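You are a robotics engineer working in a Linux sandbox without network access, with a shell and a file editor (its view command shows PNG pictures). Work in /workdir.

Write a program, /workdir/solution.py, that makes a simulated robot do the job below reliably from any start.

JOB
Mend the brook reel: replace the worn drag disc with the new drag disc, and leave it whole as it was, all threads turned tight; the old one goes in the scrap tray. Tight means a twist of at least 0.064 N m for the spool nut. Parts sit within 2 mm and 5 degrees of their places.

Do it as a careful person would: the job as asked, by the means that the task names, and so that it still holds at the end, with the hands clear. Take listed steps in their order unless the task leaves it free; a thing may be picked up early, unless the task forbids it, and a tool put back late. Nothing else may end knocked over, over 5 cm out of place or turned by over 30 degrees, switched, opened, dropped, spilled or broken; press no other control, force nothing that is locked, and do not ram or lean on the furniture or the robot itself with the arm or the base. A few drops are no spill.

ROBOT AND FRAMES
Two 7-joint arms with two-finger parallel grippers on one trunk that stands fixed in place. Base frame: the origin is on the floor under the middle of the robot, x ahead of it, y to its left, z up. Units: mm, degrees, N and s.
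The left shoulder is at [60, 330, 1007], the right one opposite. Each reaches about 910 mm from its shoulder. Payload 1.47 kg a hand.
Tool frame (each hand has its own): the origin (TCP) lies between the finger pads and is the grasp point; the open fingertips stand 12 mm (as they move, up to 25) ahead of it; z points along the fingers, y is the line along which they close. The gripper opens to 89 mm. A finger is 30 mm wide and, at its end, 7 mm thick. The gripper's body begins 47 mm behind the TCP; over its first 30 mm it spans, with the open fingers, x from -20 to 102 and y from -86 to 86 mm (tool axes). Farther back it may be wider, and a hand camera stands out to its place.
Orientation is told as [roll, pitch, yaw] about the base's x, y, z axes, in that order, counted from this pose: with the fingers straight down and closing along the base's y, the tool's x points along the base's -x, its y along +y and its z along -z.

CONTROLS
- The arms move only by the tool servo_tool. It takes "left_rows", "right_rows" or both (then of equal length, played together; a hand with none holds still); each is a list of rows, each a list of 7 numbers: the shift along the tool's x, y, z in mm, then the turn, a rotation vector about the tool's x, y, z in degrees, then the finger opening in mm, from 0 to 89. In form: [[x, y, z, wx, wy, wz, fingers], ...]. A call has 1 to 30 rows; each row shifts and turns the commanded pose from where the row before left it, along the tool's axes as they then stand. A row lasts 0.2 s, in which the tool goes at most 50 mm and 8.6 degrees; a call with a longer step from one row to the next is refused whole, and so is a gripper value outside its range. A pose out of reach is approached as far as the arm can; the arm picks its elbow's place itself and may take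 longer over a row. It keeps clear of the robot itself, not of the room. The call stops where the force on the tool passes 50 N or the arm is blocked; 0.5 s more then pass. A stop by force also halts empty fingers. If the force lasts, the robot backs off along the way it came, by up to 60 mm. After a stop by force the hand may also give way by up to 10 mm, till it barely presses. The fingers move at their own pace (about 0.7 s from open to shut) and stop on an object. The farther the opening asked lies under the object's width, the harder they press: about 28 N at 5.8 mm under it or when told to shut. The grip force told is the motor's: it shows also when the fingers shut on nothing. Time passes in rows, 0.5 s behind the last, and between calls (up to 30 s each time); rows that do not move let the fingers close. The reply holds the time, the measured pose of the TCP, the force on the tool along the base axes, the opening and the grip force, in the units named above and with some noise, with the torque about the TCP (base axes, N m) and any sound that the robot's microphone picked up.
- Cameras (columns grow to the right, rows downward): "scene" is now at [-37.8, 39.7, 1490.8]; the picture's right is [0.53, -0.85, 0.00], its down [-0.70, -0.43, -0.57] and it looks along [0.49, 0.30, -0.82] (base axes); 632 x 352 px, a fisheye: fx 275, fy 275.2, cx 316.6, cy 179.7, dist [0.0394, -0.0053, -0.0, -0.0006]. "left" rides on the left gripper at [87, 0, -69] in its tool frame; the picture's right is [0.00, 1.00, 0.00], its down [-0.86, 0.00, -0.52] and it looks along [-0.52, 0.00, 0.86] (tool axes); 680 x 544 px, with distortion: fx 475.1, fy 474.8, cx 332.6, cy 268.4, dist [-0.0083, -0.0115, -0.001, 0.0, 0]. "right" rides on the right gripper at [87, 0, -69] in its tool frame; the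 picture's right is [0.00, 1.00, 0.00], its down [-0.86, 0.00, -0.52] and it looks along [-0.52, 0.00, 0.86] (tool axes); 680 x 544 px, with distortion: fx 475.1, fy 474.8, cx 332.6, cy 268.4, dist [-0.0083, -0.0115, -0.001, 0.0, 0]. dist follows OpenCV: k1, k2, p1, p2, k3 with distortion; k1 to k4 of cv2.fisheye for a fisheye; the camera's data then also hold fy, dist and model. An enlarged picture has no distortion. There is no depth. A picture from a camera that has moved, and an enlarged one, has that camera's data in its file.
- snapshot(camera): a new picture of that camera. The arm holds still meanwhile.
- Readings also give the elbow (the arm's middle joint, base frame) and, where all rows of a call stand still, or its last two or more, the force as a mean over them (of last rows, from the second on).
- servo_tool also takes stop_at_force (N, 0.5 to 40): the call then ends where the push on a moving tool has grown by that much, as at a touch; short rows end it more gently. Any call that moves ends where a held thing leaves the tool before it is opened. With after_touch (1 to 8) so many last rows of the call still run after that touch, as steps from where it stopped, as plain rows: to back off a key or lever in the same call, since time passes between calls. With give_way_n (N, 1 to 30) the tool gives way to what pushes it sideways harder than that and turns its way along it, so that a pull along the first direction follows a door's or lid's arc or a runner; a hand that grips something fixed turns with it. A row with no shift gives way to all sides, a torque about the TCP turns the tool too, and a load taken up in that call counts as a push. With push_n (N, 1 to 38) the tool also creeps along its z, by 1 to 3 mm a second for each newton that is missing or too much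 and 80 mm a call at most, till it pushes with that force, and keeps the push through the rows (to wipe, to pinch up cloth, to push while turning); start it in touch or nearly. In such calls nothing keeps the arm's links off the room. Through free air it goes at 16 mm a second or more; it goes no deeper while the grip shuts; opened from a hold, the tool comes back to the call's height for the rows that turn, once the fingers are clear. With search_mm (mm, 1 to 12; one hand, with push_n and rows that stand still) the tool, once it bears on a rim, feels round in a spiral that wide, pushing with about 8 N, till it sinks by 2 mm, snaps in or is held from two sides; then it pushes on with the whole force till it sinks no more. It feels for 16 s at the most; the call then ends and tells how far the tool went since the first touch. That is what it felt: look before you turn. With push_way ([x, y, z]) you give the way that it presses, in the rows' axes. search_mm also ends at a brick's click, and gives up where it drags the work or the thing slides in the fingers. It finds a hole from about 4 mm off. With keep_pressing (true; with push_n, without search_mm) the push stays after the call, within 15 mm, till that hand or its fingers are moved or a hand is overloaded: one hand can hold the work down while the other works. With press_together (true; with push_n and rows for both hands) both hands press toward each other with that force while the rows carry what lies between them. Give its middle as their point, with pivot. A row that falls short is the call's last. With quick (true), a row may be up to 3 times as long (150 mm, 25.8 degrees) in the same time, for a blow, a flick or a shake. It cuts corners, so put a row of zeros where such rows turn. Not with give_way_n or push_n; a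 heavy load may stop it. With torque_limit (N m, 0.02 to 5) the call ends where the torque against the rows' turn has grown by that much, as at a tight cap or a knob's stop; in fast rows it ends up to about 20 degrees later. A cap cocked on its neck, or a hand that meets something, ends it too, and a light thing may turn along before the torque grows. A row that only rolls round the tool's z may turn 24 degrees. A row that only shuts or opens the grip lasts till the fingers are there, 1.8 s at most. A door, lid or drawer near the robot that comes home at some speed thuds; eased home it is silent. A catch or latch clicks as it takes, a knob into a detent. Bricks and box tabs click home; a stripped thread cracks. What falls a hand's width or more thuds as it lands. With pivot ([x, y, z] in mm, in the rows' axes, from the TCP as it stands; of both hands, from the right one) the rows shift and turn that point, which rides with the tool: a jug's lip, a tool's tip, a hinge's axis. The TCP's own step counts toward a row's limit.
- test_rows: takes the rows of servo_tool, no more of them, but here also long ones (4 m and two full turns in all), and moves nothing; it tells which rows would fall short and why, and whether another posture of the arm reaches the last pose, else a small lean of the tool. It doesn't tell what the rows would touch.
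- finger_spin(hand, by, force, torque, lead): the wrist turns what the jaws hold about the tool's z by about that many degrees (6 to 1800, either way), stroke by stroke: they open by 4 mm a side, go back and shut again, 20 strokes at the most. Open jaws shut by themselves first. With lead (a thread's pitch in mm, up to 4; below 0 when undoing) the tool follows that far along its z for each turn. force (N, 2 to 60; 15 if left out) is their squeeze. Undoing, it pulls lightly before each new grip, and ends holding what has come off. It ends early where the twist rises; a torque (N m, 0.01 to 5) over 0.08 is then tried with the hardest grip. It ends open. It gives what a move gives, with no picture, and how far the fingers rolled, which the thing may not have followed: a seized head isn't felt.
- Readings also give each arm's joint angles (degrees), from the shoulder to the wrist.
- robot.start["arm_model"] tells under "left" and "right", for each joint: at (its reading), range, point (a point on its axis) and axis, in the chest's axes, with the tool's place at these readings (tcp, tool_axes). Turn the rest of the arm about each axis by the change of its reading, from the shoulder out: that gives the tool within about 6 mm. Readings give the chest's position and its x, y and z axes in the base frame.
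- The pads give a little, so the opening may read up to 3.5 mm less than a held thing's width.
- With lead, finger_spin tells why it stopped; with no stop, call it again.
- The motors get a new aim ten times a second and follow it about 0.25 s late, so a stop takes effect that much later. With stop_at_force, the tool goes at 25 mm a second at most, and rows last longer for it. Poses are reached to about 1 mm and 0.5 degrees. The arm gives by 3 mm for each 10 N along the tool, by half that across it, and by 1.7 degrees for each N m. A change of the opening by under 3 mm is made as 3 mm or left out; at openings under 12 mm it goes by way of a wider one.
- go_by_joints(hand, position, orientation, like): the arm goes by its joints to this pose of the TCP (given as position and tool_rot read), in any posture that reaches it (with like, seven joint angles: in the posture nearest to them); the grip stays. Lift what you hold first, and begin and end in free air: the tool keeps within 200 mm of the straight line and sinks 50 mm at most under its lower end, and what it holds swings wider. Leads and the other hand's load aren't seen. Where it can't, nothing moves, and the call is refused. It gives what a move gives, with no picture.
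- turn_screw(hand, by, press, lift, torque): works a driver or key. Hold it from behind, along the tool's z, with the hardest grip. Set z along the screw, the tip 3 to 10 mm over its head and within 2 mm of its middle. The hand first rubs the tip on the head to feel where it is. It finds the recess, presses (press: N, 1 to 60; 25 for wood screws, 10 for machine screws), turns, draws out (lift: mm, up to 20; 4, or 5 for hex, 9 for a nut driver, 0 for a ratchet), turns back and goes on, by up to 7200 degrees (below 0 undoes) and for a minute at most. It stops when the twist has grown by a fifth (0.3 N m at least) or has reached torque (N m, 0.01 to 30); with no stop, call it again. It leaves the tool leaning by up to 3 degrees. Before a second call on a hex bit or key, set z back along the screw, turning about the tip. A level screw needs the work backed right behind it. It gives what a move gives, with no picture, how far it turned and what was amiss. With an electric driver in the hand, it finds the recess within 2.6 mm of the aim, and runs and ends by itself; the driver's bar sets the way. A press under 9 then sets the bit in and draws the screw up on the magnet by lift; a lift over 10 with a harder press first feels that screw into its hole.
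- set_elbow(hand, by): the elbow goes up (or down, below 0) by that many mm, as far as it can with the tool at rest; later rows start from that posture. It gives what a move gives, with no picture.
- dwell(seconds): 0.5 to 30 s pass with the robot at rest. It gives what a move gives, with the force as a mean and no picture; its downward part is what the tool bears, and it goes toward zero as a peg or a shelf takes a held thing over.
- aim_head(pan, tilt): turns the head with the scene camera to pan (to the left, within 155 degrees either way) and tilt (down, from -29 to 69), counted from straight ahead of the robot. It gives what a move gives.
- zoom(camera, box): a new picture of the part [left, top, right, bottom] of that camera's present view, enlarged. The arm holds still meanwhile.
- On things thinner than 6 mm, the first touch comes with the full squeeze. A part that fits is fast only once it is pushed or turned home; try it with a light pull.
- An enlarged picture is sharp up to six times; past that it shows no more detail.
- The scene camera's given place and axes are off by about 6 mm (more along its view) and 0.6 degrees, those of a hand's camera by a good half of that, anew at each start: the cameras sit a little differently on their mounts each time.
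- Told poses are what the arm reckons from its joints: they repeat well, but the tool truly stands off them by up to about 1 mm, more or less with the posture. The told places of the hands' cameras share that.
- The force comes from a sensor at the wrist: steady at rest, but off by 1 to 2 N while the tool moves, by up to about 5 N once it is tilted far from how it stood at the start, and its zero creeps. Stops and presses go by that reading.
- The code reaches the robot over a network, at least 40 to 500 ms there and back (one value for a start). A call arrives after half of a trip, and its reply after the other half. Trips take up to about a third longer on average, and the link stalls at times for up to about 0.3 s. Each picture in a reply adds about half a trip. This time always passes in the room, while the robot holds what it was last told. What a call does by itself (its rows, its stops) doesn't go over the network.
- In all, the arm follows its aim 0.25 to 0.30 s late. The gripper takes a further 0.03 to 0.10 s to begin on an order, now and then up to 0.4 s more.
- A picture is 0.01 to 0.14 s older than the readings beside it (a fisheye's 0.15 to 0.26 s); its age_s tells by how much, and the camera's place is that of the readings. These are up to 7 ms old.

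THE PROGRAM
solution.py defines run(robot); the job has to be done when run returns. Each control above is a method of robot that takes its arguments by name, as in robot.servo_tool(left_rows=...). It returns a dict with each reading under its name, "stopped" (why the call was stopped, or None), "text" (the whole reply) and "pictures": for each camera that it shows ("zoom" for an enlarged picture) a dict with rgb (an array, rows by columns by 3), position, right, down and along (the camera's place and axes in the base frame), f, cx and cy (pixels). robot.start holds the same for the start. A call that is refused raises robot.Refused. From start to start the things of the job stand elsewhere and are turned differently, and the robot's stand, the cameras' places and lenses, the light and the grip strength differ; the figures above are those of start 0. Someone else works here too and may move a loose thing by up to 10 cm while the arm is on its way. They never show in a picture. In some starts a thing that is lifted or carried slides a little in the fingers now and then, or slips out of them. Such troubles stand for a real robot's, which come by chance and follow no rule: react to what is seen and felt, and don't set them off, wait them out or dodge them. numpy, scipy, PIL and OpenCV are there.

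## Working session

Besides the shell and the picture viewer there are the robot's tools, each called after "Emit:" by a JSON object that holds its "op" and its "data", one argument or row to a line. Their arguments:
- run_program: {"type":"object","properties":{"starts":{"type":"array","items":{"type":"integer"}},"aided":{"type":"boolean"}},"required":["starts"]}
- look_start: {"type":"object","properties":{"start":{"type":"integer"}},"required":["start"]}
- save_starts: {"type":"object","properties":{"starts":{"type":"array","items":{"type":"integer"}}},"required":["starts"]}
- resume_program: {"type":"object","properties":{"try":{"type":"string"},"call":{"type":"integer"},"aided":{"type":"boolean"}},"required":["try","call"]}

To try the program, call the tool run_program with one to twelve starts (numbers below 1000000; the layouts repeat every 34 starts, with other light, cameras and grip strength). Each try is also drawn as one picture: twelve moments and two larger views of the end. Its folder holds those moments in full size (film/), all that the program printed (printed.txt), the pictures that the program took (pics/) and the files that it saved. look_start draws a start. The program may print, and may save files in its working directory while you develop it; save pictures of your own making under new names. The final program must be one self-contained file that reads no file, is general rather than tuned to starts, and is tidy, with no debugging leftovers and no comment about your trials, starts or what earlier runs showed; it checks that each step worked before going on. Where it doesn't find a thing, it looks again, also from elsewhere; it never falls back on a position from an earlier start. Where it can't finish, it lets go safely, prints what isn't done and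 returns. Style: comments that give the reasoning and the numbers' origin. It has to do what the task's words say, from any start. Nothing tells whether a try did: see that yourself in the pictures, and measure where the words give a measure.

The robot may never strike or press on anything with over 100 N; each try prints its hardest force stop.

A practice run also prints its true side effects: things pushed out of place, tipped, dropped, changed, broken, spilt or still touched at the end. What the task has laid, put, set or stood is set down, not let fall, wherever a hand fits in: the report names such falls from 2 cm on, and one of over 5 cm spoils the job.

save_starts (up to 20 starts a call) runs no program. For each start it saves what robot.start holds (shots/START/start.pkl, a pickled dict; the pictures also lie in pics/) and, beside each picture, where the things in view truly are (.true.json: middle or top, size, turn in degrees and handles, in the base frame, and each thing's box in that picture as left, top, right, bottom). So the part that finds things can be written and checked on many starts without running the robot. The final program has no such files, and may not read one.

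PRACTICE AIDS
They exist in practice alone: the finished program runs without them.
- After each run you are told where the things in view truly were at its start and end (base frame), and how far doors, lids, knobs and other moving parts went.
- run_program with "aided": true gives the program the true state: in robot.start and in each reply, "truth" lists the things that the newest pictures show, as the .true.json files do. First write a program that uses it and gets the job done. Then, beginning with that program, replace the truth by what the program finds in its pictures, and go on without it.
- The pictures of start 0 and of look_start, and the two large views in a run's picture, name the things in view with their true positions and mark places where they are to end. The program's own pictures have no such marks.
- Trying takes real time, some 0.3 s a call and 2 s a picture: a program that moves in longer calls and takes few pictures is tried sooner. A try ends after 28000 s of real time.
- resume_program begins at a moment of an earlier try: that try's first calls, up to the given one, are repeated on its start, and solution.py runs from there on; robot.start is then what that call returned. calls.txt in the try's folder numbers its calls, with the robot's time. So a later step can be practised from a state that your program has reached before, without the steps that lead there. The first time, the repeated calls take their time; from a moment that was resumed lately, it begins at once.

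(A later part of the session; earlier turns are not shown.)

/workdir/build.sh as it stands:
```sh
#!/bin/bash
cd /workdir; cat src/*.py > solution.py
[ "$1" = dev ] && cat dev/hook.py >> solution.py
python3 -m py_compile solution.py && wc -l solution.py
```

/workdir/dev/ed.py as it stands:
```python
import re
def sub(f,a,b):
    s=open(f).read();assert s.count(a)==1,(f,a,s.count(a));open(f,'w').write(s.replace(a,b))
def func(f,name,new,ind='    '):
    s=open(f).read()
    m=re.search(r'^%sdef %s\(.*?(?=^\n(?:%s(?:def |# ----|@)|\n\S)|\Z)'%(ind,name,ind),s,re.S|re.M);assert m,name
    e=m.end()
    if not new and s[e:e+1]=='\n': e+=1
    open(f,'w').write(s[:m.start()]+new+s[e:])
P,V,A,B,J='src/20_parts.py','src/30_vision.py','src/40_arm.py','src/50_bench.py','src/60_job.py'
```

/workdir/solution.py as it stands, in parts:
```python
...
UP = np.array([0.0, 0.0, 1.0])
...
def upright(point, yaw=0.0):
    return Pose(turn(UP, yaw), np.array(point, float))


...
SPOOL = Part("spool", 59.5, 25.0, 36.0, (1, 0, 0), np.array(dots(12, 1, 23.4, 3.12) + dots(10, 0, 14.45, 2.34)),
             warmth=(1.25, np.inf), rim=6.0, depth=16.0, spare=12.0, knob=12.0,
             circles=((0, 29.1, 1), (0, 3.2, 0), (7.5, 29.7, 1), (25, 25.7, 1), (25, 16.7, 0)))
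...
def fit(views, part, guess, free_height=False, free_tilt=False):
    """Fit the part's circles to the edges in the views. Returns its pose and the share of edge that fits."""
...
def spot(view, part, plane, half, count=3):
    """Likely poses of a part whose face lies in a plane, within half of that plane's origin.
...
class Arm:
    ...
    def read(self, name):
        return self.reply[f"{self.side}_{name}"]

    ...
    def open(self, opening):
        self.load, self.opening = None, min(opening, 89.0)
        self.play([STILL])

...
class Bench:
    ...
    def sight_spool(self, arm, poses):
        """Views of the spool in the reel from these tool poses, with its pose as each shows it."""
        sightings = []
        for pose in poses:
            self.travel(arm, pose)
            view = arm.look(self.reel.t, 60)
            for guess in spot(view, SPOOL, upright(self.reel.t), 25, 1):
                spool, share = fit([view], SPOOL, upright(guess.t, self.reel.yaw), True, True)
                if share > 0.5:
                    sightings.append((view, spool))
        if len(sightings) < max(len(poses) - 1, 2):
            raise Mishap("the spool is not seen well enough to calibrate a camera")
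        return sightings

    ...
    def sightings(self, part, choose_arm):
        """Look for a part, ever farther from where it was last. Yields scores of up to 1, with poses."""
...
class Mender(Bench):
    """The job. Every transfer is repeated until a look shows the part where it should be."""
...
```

```bash
cd /workdir; python3 - <<'E'
exec(open('dev/ed.py').read())
sub(B,'''            for guess in spot(view, SPOOL, upright(self.reel.t), 25, 1):
                spool, share = fit([view], SPOOL, upright(guess.t, self.reel.yaw), True, True)
                if share > 0.5:
                    sightings.append((view, spool))
''','''            # To a camera that sits off along its view, the spool seems higher or lower than it is.
            fits = [fit([view], SPOOL, upright(guess.t, self.reel.yaw), True, True) for off in (0, -12, 12)
                    for guess in spot(view, SPOOL, upright(self.reel.t + UP * off), 25, 1)]
            spool, share = max(fits, key=lambda found: found[1], default=(None, 0.0))
            if share > 0.5:
                sightings.append((view, spool))
''')
E
./build.sh dev; awk 'length>120' src/*.py; cat >> solution.py <<'E'
Mender.steps=lambda self: [("prepare",self.prepare)]
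E
```

```text
1546 solution.py
```

Emit:
{"op": "run_program", "data": {
  "starts": [128,31,85],
  "aided": true
}}

```text
start 128: the program ran to its end; ended at 62 s after 38 calls; force stops 0; side effects: none; picture: runs/029_start128/film.png
truly, at the start (base frame, mm): new drag disc middle [754.0, 229.0, 734.0], turned -19.0 degrees; reel spool middle [710.0, 145.0, 759.0], turned -130.0 degrees; spool nut middle [710.0, 145.0, 775.0], turned -90.0 degrees; scrap tray top [625.0, -6.0, 734.0], turned -75.0 degrees; scrap tray middle [625.0, -6.0, 741.0], turned -75.0 degrees; exhaust header middle [616.0, -205.0, 745.0], turned -80.0 degrees; reel frame middle [716.0, 145.0, 754.0], turned -90.0 degrees
truly, at the end (base frame, mm): new drag disc middle [754.0, 229.0, 734.0], turned -19.0 degrees; reel spool middle [710.0, 145.0, 759.0], turned -130.0 degrees; spool nut middle [710.0, 145.0, 775.0], turned -90.0 degrees; scrap tray top [625.0, -6.0, 734.0], turned -75.0 degrees; small wing middle [608.0, -370.0, 738.0], turned -95.0 degrees; wind deflector middle [615.0, -284.0, 739.0], turned -104.0 degrees; exhaust header middle [616.0, -205.0, 745.0], turned -80.0 degrees; racing seat middle [700.0, -275.0, 747.0], turned -100.0 degrees; fuel tank middle [700.0, -360.0, 737.0], turned -82.0 degrees; paste tub middle [610.0, 540.0, 746.0], turned -78.0 degrees; roll cage middle [700.0, -190.0, 753.0], turned -85.0 degrees; leader packet middle [700.0, 534.0, 744.0], turned -98.0 degrees; reel frame middle [717.0, 145.0, 754.0], turned -90.0 degrees; thin wheel middle [795.0, -349.0, 751.0], turned -90.0 degrees; thin wheel middle [795.0, -277.0, 751.0], turned -90.0 degrees; parachute pack middle [795.0, -190.0, 739.0], turned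 -75.0 degrees
The reel is mended.
real s 77 cpu 8

start 31: the program ran to its end; ended at 65 s after 37 calls; force stops 0; side effects: none; picture: runs/029_start31/film.png
truly, at the start (base frame, mm): new drag disc middle [705.0, -155.0, 734.0], turned -166.0 degrees; reel spool middle [710.0, 45.0, 759.0], turned -130.0 degrees; spool nut middle [710.0, 45.0, 775.0], turned -90.0 degrees; scrap tray top [727.0, 202.0, 734.0], turned -72.0 degrees; paste tub middle [610.0, 440.0, 746.0], turned -78.0 degrees; exhaust header middle [616.0, -305.0, 745.0], turned -80.0 degrees; leader packet middle [700.0, 434.0, 744.0], turned -98.0 degrees; roll cage middle [700.0, -290.0, 753.0], turned -85.0 degrees; wind deflector middle [615.0, -384.0, 739.0], turned -104.0 degrees; scrap tray middle [727.0, 202.0, 741.0], turned -72.0 degrees; racing seat middle [700.0, -375.0, 747.0], turned -100.0 degrees; reel frame middle [716.0, 45.0, 754.0], turned -90.0 degrees; small wing middle [608.0, -470.0, 738.0], turned -95.0 degrees
truly, at the end (base frame, mm): new drag disc middle [705.0, -155.0, 734.0], turned -166.0 degrees; reel spool middle [710.0, 45.0, 759.0], turned -130.0 degrees; spool nut middle [710.0, 45.0, 775.0], turned -90.0 degrees; scrap tray top [727.0, 202.0, 734.0], turned -72.0 degrees; exhaust header middle [616.0, -305.0, 745.0], turned -80.0 degrees; wind deflector middle [615.0, -384.0, 739.0], turned -104.0 degrees; paste tub middle [610.0, 440.0, 746.0], turned -78.0 degrees; small wing middle [608.0, -470.0, 738.0], turned -95.0 degrees; roll cage middle [700.0, -290.0, 753.0], turned -85.0 degrees; racing seat middle [700.0, -375.0, 747.0], turned -100.0 degrees; leader packet middle [700.0, 434.0, 744.0], turned -98.0 degrees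; fuel tank middle [700.0, -460.0, 737.0], turned -82.0 degrees; scrap tray middle [727.0, 202.0, 741.0], turned -72.0 degrees; thin wheel middle [795.0, -377.0, 751.0], turned -90.0 degrees; parachute pack middle [795.0, -290.0, 739.0], turned -75.0 degrees; brown carton back bottom flap middle [604.0, 640.0, 741.0], turned to 0.0 degrees (shut 90.0, open 0.0)
truly, parts that move: brown carton right bottom flap turns from 90 (shut) to 0 (open) degrees: -0 at the start, -0 to -0 on the way, -0 at the end; brown carton back bottom flap turns from 90 (shut) to 0 (open) degrees: 0 at the start, 0 to 0 on the way, 0 at the end
The reel is mended.
real s 76 cpu 8

start 85: the program ran to its end; ended at 69 s after 39 calls; force stops 0; side effects: none; picture: runs/029_start85/film.png
truly, at the start (base frame, mm): new drag disc middle [710.0, -136.0, 734.0], turned -70.0 degrees; reel spool middle [710.0, -55.0, 759.0], turned -130.0 degrees; spool nut middle [710.0, -55.0, 775.0], turned -90.0 degrees; scrap tray top [676.0, 154.0, 734.0], turned -75.0 degrees; paste tub middle [610.0, 340.0, 746.0], turned -78.0 degrees; scrap tray middle [676.0, 154.0, 741.0], turned -75.0 degrees; leader packet middle [700.0, 334.0, 744.0], turned -98.0 degrees; exhaust header middle [616.0, -405.0, 745.0], turned -80.0 degrees
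truly, at the end (base frame, mm): new drag disc middle [710.0, -136.0, 734.0], turned -70.0 degrees; reel spool middle [710.0, -55.0, 759.0], turned -130.0 degrees; spool nut middle [710.0, -55.0, 775.0], turned -90.0 degrees; scrap tray top [676.0, 154.0, 734.0], turned -75.0 degrees; paste tub middle [610.0, 340.0, 746.0], turned -78.0 degrees; exhaust header middle [616.0, -405.0, 745.0], turned -80.0 degrees; wind deflector middle [615.0, -484.0, 739.0], turned -104.0 degrees; leader packet middle [700.0, 334.0, 744.0], turned -98.0 degrees; roll cage middle [700.0, -390.0, 753.0], turned -85.0 degrees; brown carton back bottom flap middle [604.0, 540.0, 741.0], turned to 0.0 degrees (shut 90.0, open 0.0); racing seat middle [700.0, -475.0, 747.0], turned -100.0 degrees; scrap tray middle [676.0, 154.0, 741.0], turned -75.0 degrees; small wing middle [608.0, -570.0, 738.0], turned -95.0 degrees; brown carton back wall middle [685.0, 540.0, 741.0], turned to 178.0 degrees (shut 90.0, open 0.0); fuel tank middle [700.0, -560.0, 737.0], turned -82.0 degrees; nymph case middle [800.0, 338.0, 743.0], turned -84.0 degrees
truly, parts that move: brown carton right bottom flap turns from 90 (shut) to 0 (open) degrees: -0 at the start, -0 to -0 on the way, -0 at the end; brown carton back bottom flap turns from 90 (shut) to 0 (open) degrees: 0 at the start, 0 to 0 on the way, 0 at the end; brown carton right wall turns from 90 (shut) to 0 (open) degrees: 2 at the start, 2 to 2 on the way, 2 at the end; brown carton back wall turns from 90 (shut) to 0 (open) degrees: 178 at the start, 178 to 178 on the way, 178 at the end
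The reel is mended.
real s 83 cpu 8
```

```bash
cd /workdir; for s in 128 31 85; do grep "^< calibrate\|^! " runs/029_start$s/log.txt | cut -c1-110; sed -n '/^> feel_height/,/^< calibrate/p' runs/029_start$s/log.txt | grep "#" | sed 's/servo t[0-9.]* //' | cut -c1-125; done; ./build.sh
```

```text
< calibrate [-0.1  3.5  2.5] [-1.5  3.  -2.5] P(709.4 146.1 776.2 y-129.6 t0.0) 0.065
< calibrate [-0.1 -1.8 11.4] [-1.5  3.  -2.5] P(709.4 146.1 765.8 y-129.6 t0.0) 0.066
< calibrate [-2.4 -0.7  4.1] [-4.7  3.5 -4.7] P(709.4 146.1 765.8 y-129.6 t0.0) 0.103
    #21 l n11 [-3.6 -2.6 -9.6 -0.1  0.1 79.9] [709.8, 146.6, 841.2] [0.0, 0.0, -1.9] F[-0.2, 0.1, -0.3] T0.0 w7.6/0.0 J7 -171
    #22 l n30 [ 0.3 -0.3 29.5  0.   0.   0. ] [709.8, 146.5, 810.5] [0.0, 0.1, -1.8] F[0.2, 0.2, -0.2] T0.01 w7.6/0.0 J7 -171
    #23 l n15 [ 0.1 -0.2 14.7  0.   0.   0. ] [709.2, 146.2, 808.6] [0.0, 0.0, -1.8] F[-0.3, 0.3, 0.4] T-0.01 w7.6/0.0 J7 -17
    #24 l n1 [ 0.  0. -3.  0.  0.  0.] [709.1, 146.1, 811.8] [0.0, 0.0, -1.8] F[-0.2, 0.1, -0.4] T0.0 w7.6/0.1 J7 -171 
    #25 l n25 [-0.3  0.  14.8  0.   0.   0.2] [709.1, 146.0, 808.6] [0.0, 0.0, -1.8] F[-0.3, 0.1, 0.6] T0.0 w7.6/0.0 J7 -171 
    #26 l n1 [ 0.  0. -3.  0.  0.  0.] [709.4, 146.2, 811.9] [0.0, 0.0, -1.8] F[-0.2, 0.4, -0.4] T0.01 w7.6/0.1 J7 -171 
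    #27 l n1 [ 0.   0.  -6.7  0.   0.   0. ] [709.4, 146.4, 817.8] [0.0, 0.0, -1.8] F[-0.1, 0.2, -0.4] T0.0 w7.6/0.0 J7 -171 
< calibrate [ 0.9 -1.9 -0.9] [ 1.2  2.2 -1.6] P(710.5 45.2 755.6 y-130.4 t0.0) 0.044
< calibrate [  0.8   3.8 -10.2] [ 1.6  2.7 -2.2] P(710.5 45.2 766.3 y-130.4 t0.0) 0.055
< calibrate [ -1.3   2.  -10.7] [ 4.6 -4.3  3.2] P(710.5 45.2 766.3 y-130.4 t0.0) 0.043
    #21 l n12 [  0.9   2.6 -11.    0.2  -0.2  80.1] [710.3, 45.4, 820.8] [0.2, -0.1, -10.0] F[-0.4, 0.1, 0.1] T0.01 w8.0/0.1 
    #22 l n30 [-0.1 -0.2 29.6  0.1  0.1 -0.2] [710.1, 45.6, 809.0] [0.2, -0.1, -10.0] F[-0.5, 0.5, 1.1] T0.01 w8.0/0.0 J7 -16
    #23 l n1 [-0.  0. -3.  0.  0.  0.] [710.2, 45.8, 812.3] [0.2, -0.2, -10.0] F[-0.3, 0.2, 0.4] T0.01 w8.0/0.1 J7 -168 
    #24 l n30 [-0.1 -0.3 18.   0.1  0.1 -0.1] [710.2, 45.4, 809.1] [0.2, -0.1, -10.0] F[-0.3, 0.5, 1.0] T0.01 w8.0/0.1 J7 -16
    #25 l n1 [-0.  0. -3.  0.  0.  0.] [710.1, 45.5, 812.3] [0.2, -0.2, -10.0] F[-0.1, 0.3, 0.2] T0.01 w8.0/0.1 J7 -168 
    #26 l n1 [-0.   0.  -6.8  0.   0.   0. ] [710.2, 45.5, 818.6] [0.2, -0.2, -10.0] F[-0.2, 0.2, -0.1] T-0.01 w8.0/0.1 J7 -1
< calibrate [-1.6  2.2  1.4] [-1.8 -2.9 -0.3] P(710.3 -55.0 774.5 y-130.2 t0.0) 0.066
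< calibrate [-1.7 -2.1  8.6] [-1.7 -2.5 -1. ] P(710.2 -55.0 766.2 y-130.2 t0.0) 0.061
< calibrate [ 0.7 -0.9  7.3] [ 2.7 -3.1  2. ] P(710.2 -55.0 766.2 y-130.2 t0.0) 0.032
    #22 r n11 [ -4.2   0.4 -10.2  -0.1  -0.1 -80. ] [709.9, -54.4, 839.3] [0.0, -0.2, 9.1] F[0.1, 0.0, -0.1] T0.0 w7.6/0.0 J7
    #23 r n30 [-0.1 -0.5 30.  -0.   0.1 -0.1] [710.5, -54.4, 809.2] [-0.1, -0.2, 9.0] F[0.3, -0.1, 0.4] T0.0 w7.6/0.1 J7 -170
    #24 r n14 [-0.1 -0.2 14.  -0.   0.1 -0. ] [710.5, -54.4, 809.2] [-0.1, -0.2, 9.0] F[-0.2, 0.0, 0.5] T0.0 w7.6/0.0 J7 -170
    #25 r n1 [-0. -0. -3.  0.  0.  0.] [710.5, -54.4, 812.3] [0.0, -0.2, 9.0] F[0.1, -0.3, -0.4] T0.01 w7.6/0.1 J7 -169 
    #26 r n29 [ 0.4 -0.6 17.  -0.   0.2 -0.2] [710.6, -54.4, 809.0] [-0.1, -0.2, 9.0] F[-0.3, -0.3, 0.4] T0.01 w7.6/0.0 J7 -1
    #27 r n1 [-0. -0. -3.  0.  0.  0.] [710.4, -54.3, 811.9] [0.0, -0.2, 9.0] F[-0.1, 0.2, -0.4] T0.0 w7.6/0.0 J7 -169 
    #28 r n1 [-0.   0.  -7.1  0.   0.   0. ] [710.2, -54.5, 819.1] [0.0, -0.2, 9.0] F[-0.1, 0.0, -0.6] T0.0 w7.6/0.1 J7 -169 
1485 solution.py
```

```bash
cd /workdir && ./build.sh && wc -l solution.py && md5sum solution.py && python3 -c "import ast;ast.parse(open('solution.py').read())" && grep -n "open(\|truth\|pickle" solution.py | head; ls runs | tail -5
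```

```text
1485 solution.py
1485 solution.py
07a63728b00649a78b3acdba628c2e8c  solution.py
685:    def open(self, opening):
1133:        arm.open(part.width + part.spare)
1207:            arm.open(part.width + part.spare)
028_start134
028_start135
029_start128
029_start31
029_start85
```

```bash
cd /workdir && sed -n 1,420p solution.py
```

```text
"""Mend the brook reel: change its drag disc and leave the reel whole and tight."""
from dataclasses import dataclass
from itertools import product

import cv2
import numpy as np
from scipy import fft
from scipy.ndimage import gaussian_filter1d, maximum_filter
from scipy.optimize import least_squares
from scipy.spatial.transform import Rotation

UP = np.array([0.0, 0.0, 1.0])


def unit(vectors):
    return vectors / np.linalg.norm(vectors, axis=-1, keepdims=True)


def turn(axis, degrees):
    """Rotation matrix about an axis of any length."""
    return from_rotvec(unit(np.asarray(axis, float)) * degrees)


def from_rotvec(degrees):
    return Rotation.from_rotvec(degrees, degrees=True).as_matrix()


def to_rotvec(matrix):
    return Rotation.from_matrix(matrix).as_rotvec(degrees=True)


def wrap(degrees):
    return (degrees + 180.0) % 360.0 - 180.0


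def heading(degrees):
    """Level unit vector at that angle from the base's x."""
    return np.array([np.cos(np.radians(degrees)), np.sin(np.radians(degrees)), 0.0])


def apart(a, b):
    """Distance of two points seen from above."""
    return float(np.hypot(a[0] - b[0], a[1] - b[1]))


@dataclass
class Pose:
    """A rigid frame. A part's frame lies in the middle of its top face, with z out of that face."""
    R: np.ndarray
    t: np.ndarray

    def __matmul__(self, other):
        return Pose(self.R @ other.R, self.R @ other.t + self.t)

    def inverse(self):
        return Pose(self.R.T, -self.R.T @ self.t)

    def apply(self, points):
        return np.asarray(points, float) @ self.R.T + self.t

    def shifted(self, by):
        return Pose(self.R, self.t + by)

    def spun(self, degrees):
        return Pose(self.R @ turn(UP, degrees), self.t)

    @property
    def tilt(self):
        return float(np.degrees(np.arccos(np.clip(self.R[2, 2], -1, 1))))

    @property
    def yaw(self):
        """Told by the y axis, which stays level when the tool is leant or a part is tilted."""
        return float(np.degrees(np.arctan2(-self.R[0, 1], self.R[1, 1])))


def upright(point, yaw=0.0):
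    return Pose(turn(UP, yaw), np.array(point, float))


def facing(point, axis):
    """A pose with its z along an axis; its yaw is the way that the axis points."""
    yaw, tilt = np.degrees([np.arctan2(axis[1], axis[0]), np.arccos(np.clip(axis[2], -1, 1))])
    return Pose(turn(UP, yaw) @ turn((0, 1, 0), tilt), np.array(point, float))


# Sizes are in mm. Widths are what the fingers read on the parts; circles and heights are measured
# in enlarged pictures of this make of reel. No position is given here: all are found by looking.
@dataclass(eq=False)
class Part:
    name: str
    width: float        # across the rim that the fingers take
    height: float       # from its back to its face
    seat: float         # height of its face over the bench when it sits in the reel
    tone: tuple         # weights of R, G and B that set its face off from what is around
    rings: np.ndarray   # circles on its face: x, y, radius, sign of the tone's step outward, wall
    warmth: tuple = (0.0, np.inf)   # range of its face's red over its blue; cork has 1.9, a worn lining 1.0
    rim: float = 0.0    # how far that rim reaches down from the face
    circles: tuple = ()     # its outline as a drum: depth under the face, radius, 1 for a rim or 0 for a hole
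    depth: float = 0.0  # how far the fingertips go down its side
    spare: float = 0.0  # how much wider than it the fingers open
    knob: float = 0.0   # how far a knob stands out of its face

    def waist(self, pose):
        """The middle of the rim that the fingers take."""
        return pose.apply((0, 0, -self.rim / 2))

    def span(self, axis, jaws):
        """Its size between jaws that close in a direction: across its rim, or from its face to its back."""
        return self.height if abs(axis @ jaws) > 0.7 and not self.knob else self.width

    def hang(self, axes):
        """How far its lowest point lies under the middle of its face, when it is turned to these axes."""
        up = axes[2, 2]
        return max(self.width / 2 * np.hypot(*axes[:2, 2]) + self.height * max(up, 0), -self.knob * up)


def dots(count, first, orbit, radius):
    """Dark dots printed round the spool's face; the knob stands in the place of dot 0."""
    return [(*(orbit * heading(k * 360 / count)[:2]), radius, 1, 0) for k in range(first, count)]


# A wall (+1 a rim, -1 a hole) has nearly its face's colour, so only edges that hide it are used.
# The nut is taken by its upper half, so that the fingertips pass over the spool's knob (top at 48).
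NUT = Part("spool nut", 15.6, 18.0, 54.0, (1, -1, 0), np.array([(0, 0, 7.23, -1, 0)]),
           rim=18.0, circles=((0, 7.5, 1), (18, 7.5, 1)), depth=9.0, spare=9.0)
# The spool is held by its 6 mm flange with 10 mm to spare, still 5 mm over the cradle's lugs.
SPOOL = Part("spool", 59.5, 25.0, 36.0, (1, 0, 0), np.array(dots(12, 1, 23.4, 3.12) + dots(10, 0, 14.45, 2.34)),
             warmth=(1.25, np.inf), rim=6.0, depth=16.0, spare=12.0, knob=12.0,
             circles=((0, 29.1, 1), (0, 3.2, 0), (7.5, 29.7, 1), (25, 25.7, 1), (25, 16.7, 0)))
DISC = ((0, 14.1, 1), (0, 3.2, 0), (8, 14.7, 1), (8, 3.2, 0))     # a lining on a steel back
# Between the frame's pillars the fingers have room to open 4 mm a side round a disc.
NEW = Part("new drag disc", 29.5, 8.0, 20.0, (1, 0, -0.5), np.array([(0, 0, 14.25, -1, 1), (0, 0, 3.2, 1, -1)]),
           warmth=(1.5, 2.6), rim=8.0, circles=DISC, depth=6.7, spare=8.0)
WORN = Part("worn drag disc", 29.5, 8.0, 20.0, (0.3, 0.4, 0.6), np.array([(0, 0, 14.3, 1, 1)]),
            warmth=(0.65, 1.5), rim=8.0, circles=DISC, depth=6.7, spare=8.0)
SPINDLE = Part("spindle", 4.0, 31.0, 43.0, (0.2, 0.3, 0.5), np.array([(0, 0, 1.0, -1, 0)]))   # its bright tip
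KNOB = (23.4, 0.0, SPOOL.knob)      # the top of the spool's knob, from the middle of its face
# The frame in its cradle as round posts: x (toward the foot), y, radius, top. In turn: plate, base,
# spindle, three pillars, the foot with its two blocks, and three lugs.
FRAME_POSTS = np.array(
    [(8, 0, 50, 5), (0, 0, 31, 12), (0, 0, 3, 43), (32, 0, 6, 29), (-21.5, 18, 4, 29), (-21.5, -18, 4, 29)]
    + [(43, y, 4, 27) for y in range(-30, 31, 6)] + [(34, y, 5, 22) for y in (-11, 11)]
    + [(*at, 3, 15) for run in (-7, 0, 7) for at in ((run, 33), (run, -33), (-33, run))], float)
THREAD_TURNS = 6.0      # 4.2 mm of thread at the 0.7 mm pitch of an M4
TIGHT = 0.064           # N m, from the job
TRAY_SIZE, TRAY_HEIGHT, TRAY_WALL = (100.0, 80.0), 22.0, 4.0
TRAY_POSTS = np.array([(0, 0, 45, TRAY_WALL)] + [(x, y, 5, TRAY_HEIGHT) for x in range(-48, 49, 8)
                                                 for y in range(-40, 41, 8) if abs(x) == 48 or abs(y) == 40], float)


def camera_pose(picture):
    return Pose(np.array([picture[k] for k in ("right", "down", "along")], float).T,
                np.array(picture["position"], float))


def project(lens, camera, points):
    """Pixels of base-frame points, by OpenCV's lens model; points far off the axis get -1."""
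    q = camera.inverse().apply(points)
    x, y = np.moveaxis(q[..., :2] / np.maximum(q[..., 2:], 1e-3), -1, 0)
    k1, k2, p1, p2, k3 = lens.get("dist", (0, 0, 0, 0, 0))
    r2 = np.minimum(x * x + y * y, 2.0)
    gain = 1 + r2 * (k1 + r2 * (k2 + r2 * k3))
    u = lens["f"] * (x * gain + 2 * p1 * x * y + p2 * (r2 + 2 * x * x)) + lens["cx"]
    v = lens.get("fy", lens["f"]) * (y * gain + p1 * (r2 + 2 * y * y) + 2 * p2 * x * y) + lens["cy"]
    return np.where((r2 < 2.0)[..., None], np.stack([u, v], -1), -1).astype(np.float32)


class View:
    """One picture of a hand camera, with its pose and its colours put right by the calibration."""

    def __init__(self, picture, mount, gains=1.0):
        self.picture = picture
        self.rgb = np.asarray(picture["rgb"] * gains, np.float32)
        self.told = camera_pose(picture)
        self.camera = self.told @ mount

    def grain(self, point):
        """Millimetres that one pixel covers at a point."""
        return float(np.linalg.norm(point - self.camera.t) / self.picture["f"])

    def meet(self, points, height):
        """Where the lines of sight through points pass a height."""
        sight = points - self.camera.t
        return points + sight * (height - points[..., 2:]) / sight[..., 2:]

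    def sample(self, points, spacing=0.0):
        """Colours at a 2-D array of points, blurred to suit their spacing; NaN outside the picture."""
        blur = 0.5 * spacing / self.grain(points.reshape(-1, 3).mean(0))
        rgb = cv2.GaussianBlur(self.rgb, (0, 0), blur) if blur > 0.6 else self.rgb
        pixels = project(self.picture, self.camera, points)
        return cv2.remap(rgb, pixels, None, cv2.INTER_LINEAR, borderValue=(np.nan,) * 3)

    def plan(self, plane, half, spacing):
        """The picture laid flat on a plane, where circles are round: its points and their colours."""
        steps = np.arange(-half, half + spacing / 2, spacing)
        x, y = np.meshgrid(steps, steps)
        points = plane.apply(np.stack([x, y, np.zeros_like(x)], -1))
        return points, self.sample(points, spacing)

    def colour(self, pose, radius):
        """Median colour along a circle round a pose."""
        circle = pose.apply([[radius * heading(angle) for angle in range(0, 360, 6)]])
        return np.median(np.nan_to_num(self.sample(circle)[0]), axis=0)


def ring_points(part, gap, eye):
    """Points about gap apart on those of the part's edges that are clean as seen from eye (part frame).

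    Returns each point's circle and its outward direction.
    """
    counts = np.maximum(24, (2 * np.pi * part.rings[:, 2] / gap).astype(int))
    angles = np.concatenate([np.arange(n) * 2 * np.pi / n for n in counts])
    rings, outward = np.repeat(part.rings, counts, axis=0), np.stack([np.cos(angles), np.sin(angles)], -1)
    # A wall that is seen under less than 0.1 rad is too thin in the picture to shift the edge much.
    wall_seen = rings[:, 4] * (outward @ eye[:2] - rings[:, 2]) > 0.1 * eye[2]
    return rings[~wall_seen], outward[~wall_seen]


def trace(view, part, pose, reach):
    """Find each circle's edge within reach of where the pose puts it.

    Returns the rays to the edge points (camera frame), their circles, and how many were sought.
    """
    rings, outward = ring_points(part, 0.8, pose.inverse().apply(view.camera.t))
    step = max(0.04, view.grain(pose.t) / 3)
    offsets = np.arange(-reach - 8 * step, reach + 8.5 * step, step)

    def at(offset):
        flat = rings[:, None, :2] + outward[:, None] * (rings[:, 2:3] + offset)[..., None]
        return pose.apply(np.concatenate([flat, np.zeros_like(flat[..., :1])], -1))

    tone = view.sample(at(offsets[None])) @ np.array(part.tone, np.float32)
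    slope = np.nan_to_num(gaussian_filter1d(tone, 2.5, axis=1, order=1) * rings[:, 3:4])
    best = slope[:, 8:-8].argmax(1) + 8
    before, peak, after = (slope[np.arange(len(best)), best + k] for k in (-1, 0, 1))
    # A slope of 1 is a step of some 8 grey levels, which is above the grain of these cameras.
    found = (peak > 1.0) & (peak >= before) & (peak >= after)
    nudge = 0.5 * (after - before) / np.maximum(2 * peak - before - after, 1e-6)
    edges = at((offsets[best] + step * np.clip(nudge, -0.5, 0.5))[:, None])[:, 0]
    return view.camera.inverse().apply(edges[found]), rings[found], len(rings)


def misfit(camera, pose, rays, rings):
    """How far (mm) each ray meets the part's face from its circle."""
    eye = pose.inverse() @ camera
    rays = rays @ eye.R.T
    hits = eye.t[:2] - rays[:, :2] * (eye.t[2] / rays[:, 2:])
    return np.linalg.norm(hits - rings[:, :2], axis=1) - rings[:, 2]


def fit(views, part, guess, free_height=False, free_tilt=False):
    """Fit the part's circles to the edges in the views. Returns its pose and the share of edge that fits."""
    free = np.array([True, True, free_height, free_tilt, free_tilt, part is SPOOL])
    slack = max(0.15, 0.5 * max(view.grain(guess.t) for view in views))
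    reach = min(2.0, part.width / 8)
    pose = guess

    def moved(values):
        step = np.zeros(6)
        step[free] = values
        return pose @ Pose(from_rotvec(step[3:]), step[:3])

    def errors(values):
        trial = moved(values)
        return np.concatenate([misfit(v.camera, trial, rays, rings) for v, (rays, rings, _) in zip(views, edges)])

    for width in (reach, max(reach / 2, 3 * slack), 3 * slack):
        if min(pose.inverse().apply(view.camera.t)[2] for view in views) < 10:
            return pose, 0.0            # the face is turned away from a camera
        edges = [trace(view, part, pose, width) for view in views]
        if sum(len(rays) for rays, _, _ in edges) < 12:
            return pose, 0.0
        result = least_squares(errors, np.zeros(free.sum()), loss="cauchy", f_scale=max(slack, width / 4),
                               max_nfev=30)
        pose = moved(result.x)
    return pose, float(np.sum(np.abs(result.fun) < 1.5 * slack) / sum(n for _, _, n in edges))


def spot(view, part, plane, half, count=3):
    """Likely poses of a part whose face lies in a plane, within half of that plane's origin.

    Each place is scored by how well the tone's gradient points across the part's circles there.
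    """
    spacing = max(min(0.3, part.width / 30), view.grain(plane.t), half / 450)
    points, rgb = view.plan(plane, half + part.width / 2, spacing)
    tone = cv2.GaussianBlur(rgb @ np.array(part.tone, np.float32), (0, 0), 1.0)
    slope = np.nan_to_num(np.stack(np.gradient(tone)[::-1]))
    slope /= np.hypot(*slope) + 3.0          # faint edges count nearly as much as glaring ones
    rings, outward = ring_points(part, spacing, plane.inverse().apply(view.camera.t))
    size = int(part.width / 2 / spacing) + 2

    def stencil(yaw):
        spin = turn(UP, yaw)[:2, :2]
        cells = np.rint((rings[:, :2] + outward * rings[:, 2:3]) @ spin.T / spacing).astype(int) + size
        kernels = np.zeros((2, 2 * size + 1, 2 * size + 1), np.float32)
        for kernel, weights in zip(kernels, (outward @ spin.T * rings[:, 3:4]).T):
            np.add.at(kernel, (cells[:, 1], cells[:, 0]), weights / len(rings))
        return kernels

    # The spool's outer dots repeat every 30 degrees; that places it, and its turn is settled after.
    yaws = range(0, 30, 4) if part is SPOOL else [0]
    score = np.max([sum(cv2.filter2D(s, -1, k) for s, k in zip(slope, stencil(yaw))) for yaw in yaws], axis=0)
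    score[:size], score[-size:], score[:, :size], score[:, -size:] = -1, -1, -1, -1
    poses = []
    for _ in range(count):
        row, column = np.unravel_index(score.argmax(), score.shape)
        if score[row, column] < 0.1:
            break
        pose = Pose(plane.R, points[row, column])
        if part is SPOOL:
            patch = slope[:, row - size:row + size + 1, column - size:column + size + 1]
            pose = pose.spun(max(range(0, 180, 2), key=lambda angle: np.sum(patch * stencil(angle))))
        poses.append(pose)
        cv2.circle(score, (int(column), int(row)), size // 2, -1, -1)
    return poses


def shows_face(view, part, pose):
    """Whether the colour is right: that tells cork from the worn lining and from a disc's steel back."""
    red, green, blue = view.colour(pose, 0.32 * part.width) + 1
    if part is NUT:
        return view.colour(pose, 1.0)[1] + 1 > 0.6 * green      # its back has a dark hole
    return part.warmth[0] <= red / blue <= part.warmth[1]


def fit_spool(view, guess):
    """Fit the spool and settle its turn: the outer dots repeat every 30 degrees, and all dots every 180."""
    def gold_at_knob(pose):
        rgb = view.sample(pose.apply([[(*KNOB[:2], height) for height in range(4, 12)]]))
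        return np.nan_to_num(rgb[..., 0] - rgb[..., 2]).max()

    guess = fit([view], SPOOL, guess, free_height=True)[0]
    pose, share = max((fit([view], SPOOL, guess.spun(yaw), free_height=True) for yaw in range(0, 180, 30)),
                      key=lambda found: found[1])
    return min(pose, pose.spun(180), key=gold_at_knob), share


def candidates(view, part, plane, half, count=3):
    """Poses near a plane at which a part fits the view at least roughly, the best first."""
    fits = [fit_spool(view, pose) if part is SPOOL else fit([view], part, pose, free_height=True)
            for pose in spot(view, part, plane, half, count)]
    return [pose for pose, share in sorted(fits, key=lambda found: -found[1])
            if share > 0.35 and shows_face(view, part, pose)]


def triangulate(views, poses):
    """The point nearest to the lines of sight from each view to its pose."""
    sights = [unit(pose.t - view.camera.t) for view, pose in zip(views, poses)]
    across = [np.eye(3) - np.outer(sight, sight) for sight in sights]
    return np.linalg.solve(sum(across), sum(a @ view.camera.t for a, view in zip(across, views)))


def calibrate(sightings, guess, known=False):
    """The camera's true seat on its mount, from (view, pose) pairs of the spool in the reel.

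    Turning the wrist between the views shows where the camera sits across the tool. Along the tool
    only a known height shows it, so the guess must have the spool's true height.
    Returns the mount (camera frame), the spool's pose and the median misfit in mm.
    """
    edges = [trace(view, SPOOL, pose, 0.5)[:2] for view, pose in sightings]
    # The mounts are told to sit within some 4 mm and 0.4 degrees; that holds what the views leave open.
    spread = np.array([4, 4, 4, 0.4, 0.4, 0.4, 50, 50, 50])

    def unpack(x):
        return Pose(from_rotvec(x[3:6]), x[:3]), guess if known else guess @ upright((x[6], x[7], 0), x[8])

    def errors(x):
        mount, pose = unpack(x)
        return np.concatenate([misfit(view.told @ mount, pose, *edge) for (view, _), edge in zip(sightings, edges)]
                              + [0.2 * x / spread])

    rough = least_squares(errors, np.zeros(9), loss="soft_l1")
    result = least_squares(errors, rough.x, loss="cauchy", f_scale=0.2)
    return *unpack(result.x), float(np.median(np.abs(result.fun)))


def white_balance(views, point):
    """Gains for red, green and blue that make the cradle plate round a point grey. It is the palest fifth there."""
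    rgb = np.concatenate([view.plan(upright(point), 45, 1.0)[1].reshape(-1, 3) for view in views])
    rgb = rgb[rgb.max(1) < 245]         # glare has lost its colour
    white = np.median(rgb[rgb.min(1) >= np.percentile(rgb.min(1), 80)], axis=0)
    return np.clip(white.mean() / white, 0.75, 1.33)


def foot_direction(views, point):
    """Direction from the spindle to the reel's foot; point is the middle of the white cradle plate.

    The plate's edges give four directions. It reaches out 58 mm under the foot, and 46 at most elsewhere.
    Of views from several sides the brightest counts, since the spool hides a part of the plate in each.
    """
    edges = 0j
    for view in views:
        points, rgb = view.plan(upright(point), 65, 0.5)
        down, across = np.nan_to_num(np.gradient(cv2.GaussianBlur(rgb.min(-1), (0, 0), 1.5)))
        slope = (across + 1j * down) * (np.linalg.norm(points - point, axis=-1) > 40)
        edges += np.sum(np.abs(slope) ** 2 * np.exp(4j * np.angle(slope)))

    def whiteness(angle):
        strip = upright(point, angle).apply([[(52, y, 0) for y in range(-40, 41, 2)]])
        return np.max([np.nan_to_num(view.sample(strip).min(-1)) for view in views], axis=0).mean()

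    return max((wrap(np.degrees(np.angle(edges)) / 4 + 90 * k) for k in range(4)), key=whiteness)


def find_tray(view, point, half):
    """Pose of the floor of the orange tray (x along it), if it shows whole near a point on the bench."""
    spacing = 1.5
    points, rgb = view.plan(upright(point + UP * TRAY_HEIGHT * 0.7), half, spacing)
    red, green, blue = np.moveaxis(np.nan_to_num(rgb), -1, 0)
    # Redder than the gold spool, yellower than the nut, and stronger in colour than wood or cork.
    orange = (red > 1.35 * green) & (green > 1.25 * blue) & (red > 2.9 * blue) & (red > 50)
    orange = cv2.morphologyEx(orange.astype(np.uint8), cv2.MORPH_OPEN, np.ones((2, 2), np.uint8))
    orange = cv2.morphologyEx(orange, cv2.MORPH_CLOSE, np.ones((5, 5), np.uint8))
    for outline in cv2.findContours(orange, cv2.RETR_EXTERNAL, cv2.CHAIN_APPROX_SIMPLE)[0]:
        centre, sides, angle = cv2.minAreaRect(outline)
        excess = np.sort(sides)[::-1] * spacing - TRAY_SIZE
        filled = cv2.contourArea(outline) > 0.6 * sides[0] * sides[1]
        # Seen aslant, its near wall adds to the outline.
        if filled and excess.min() > -9 and excess.max() < 18:
```

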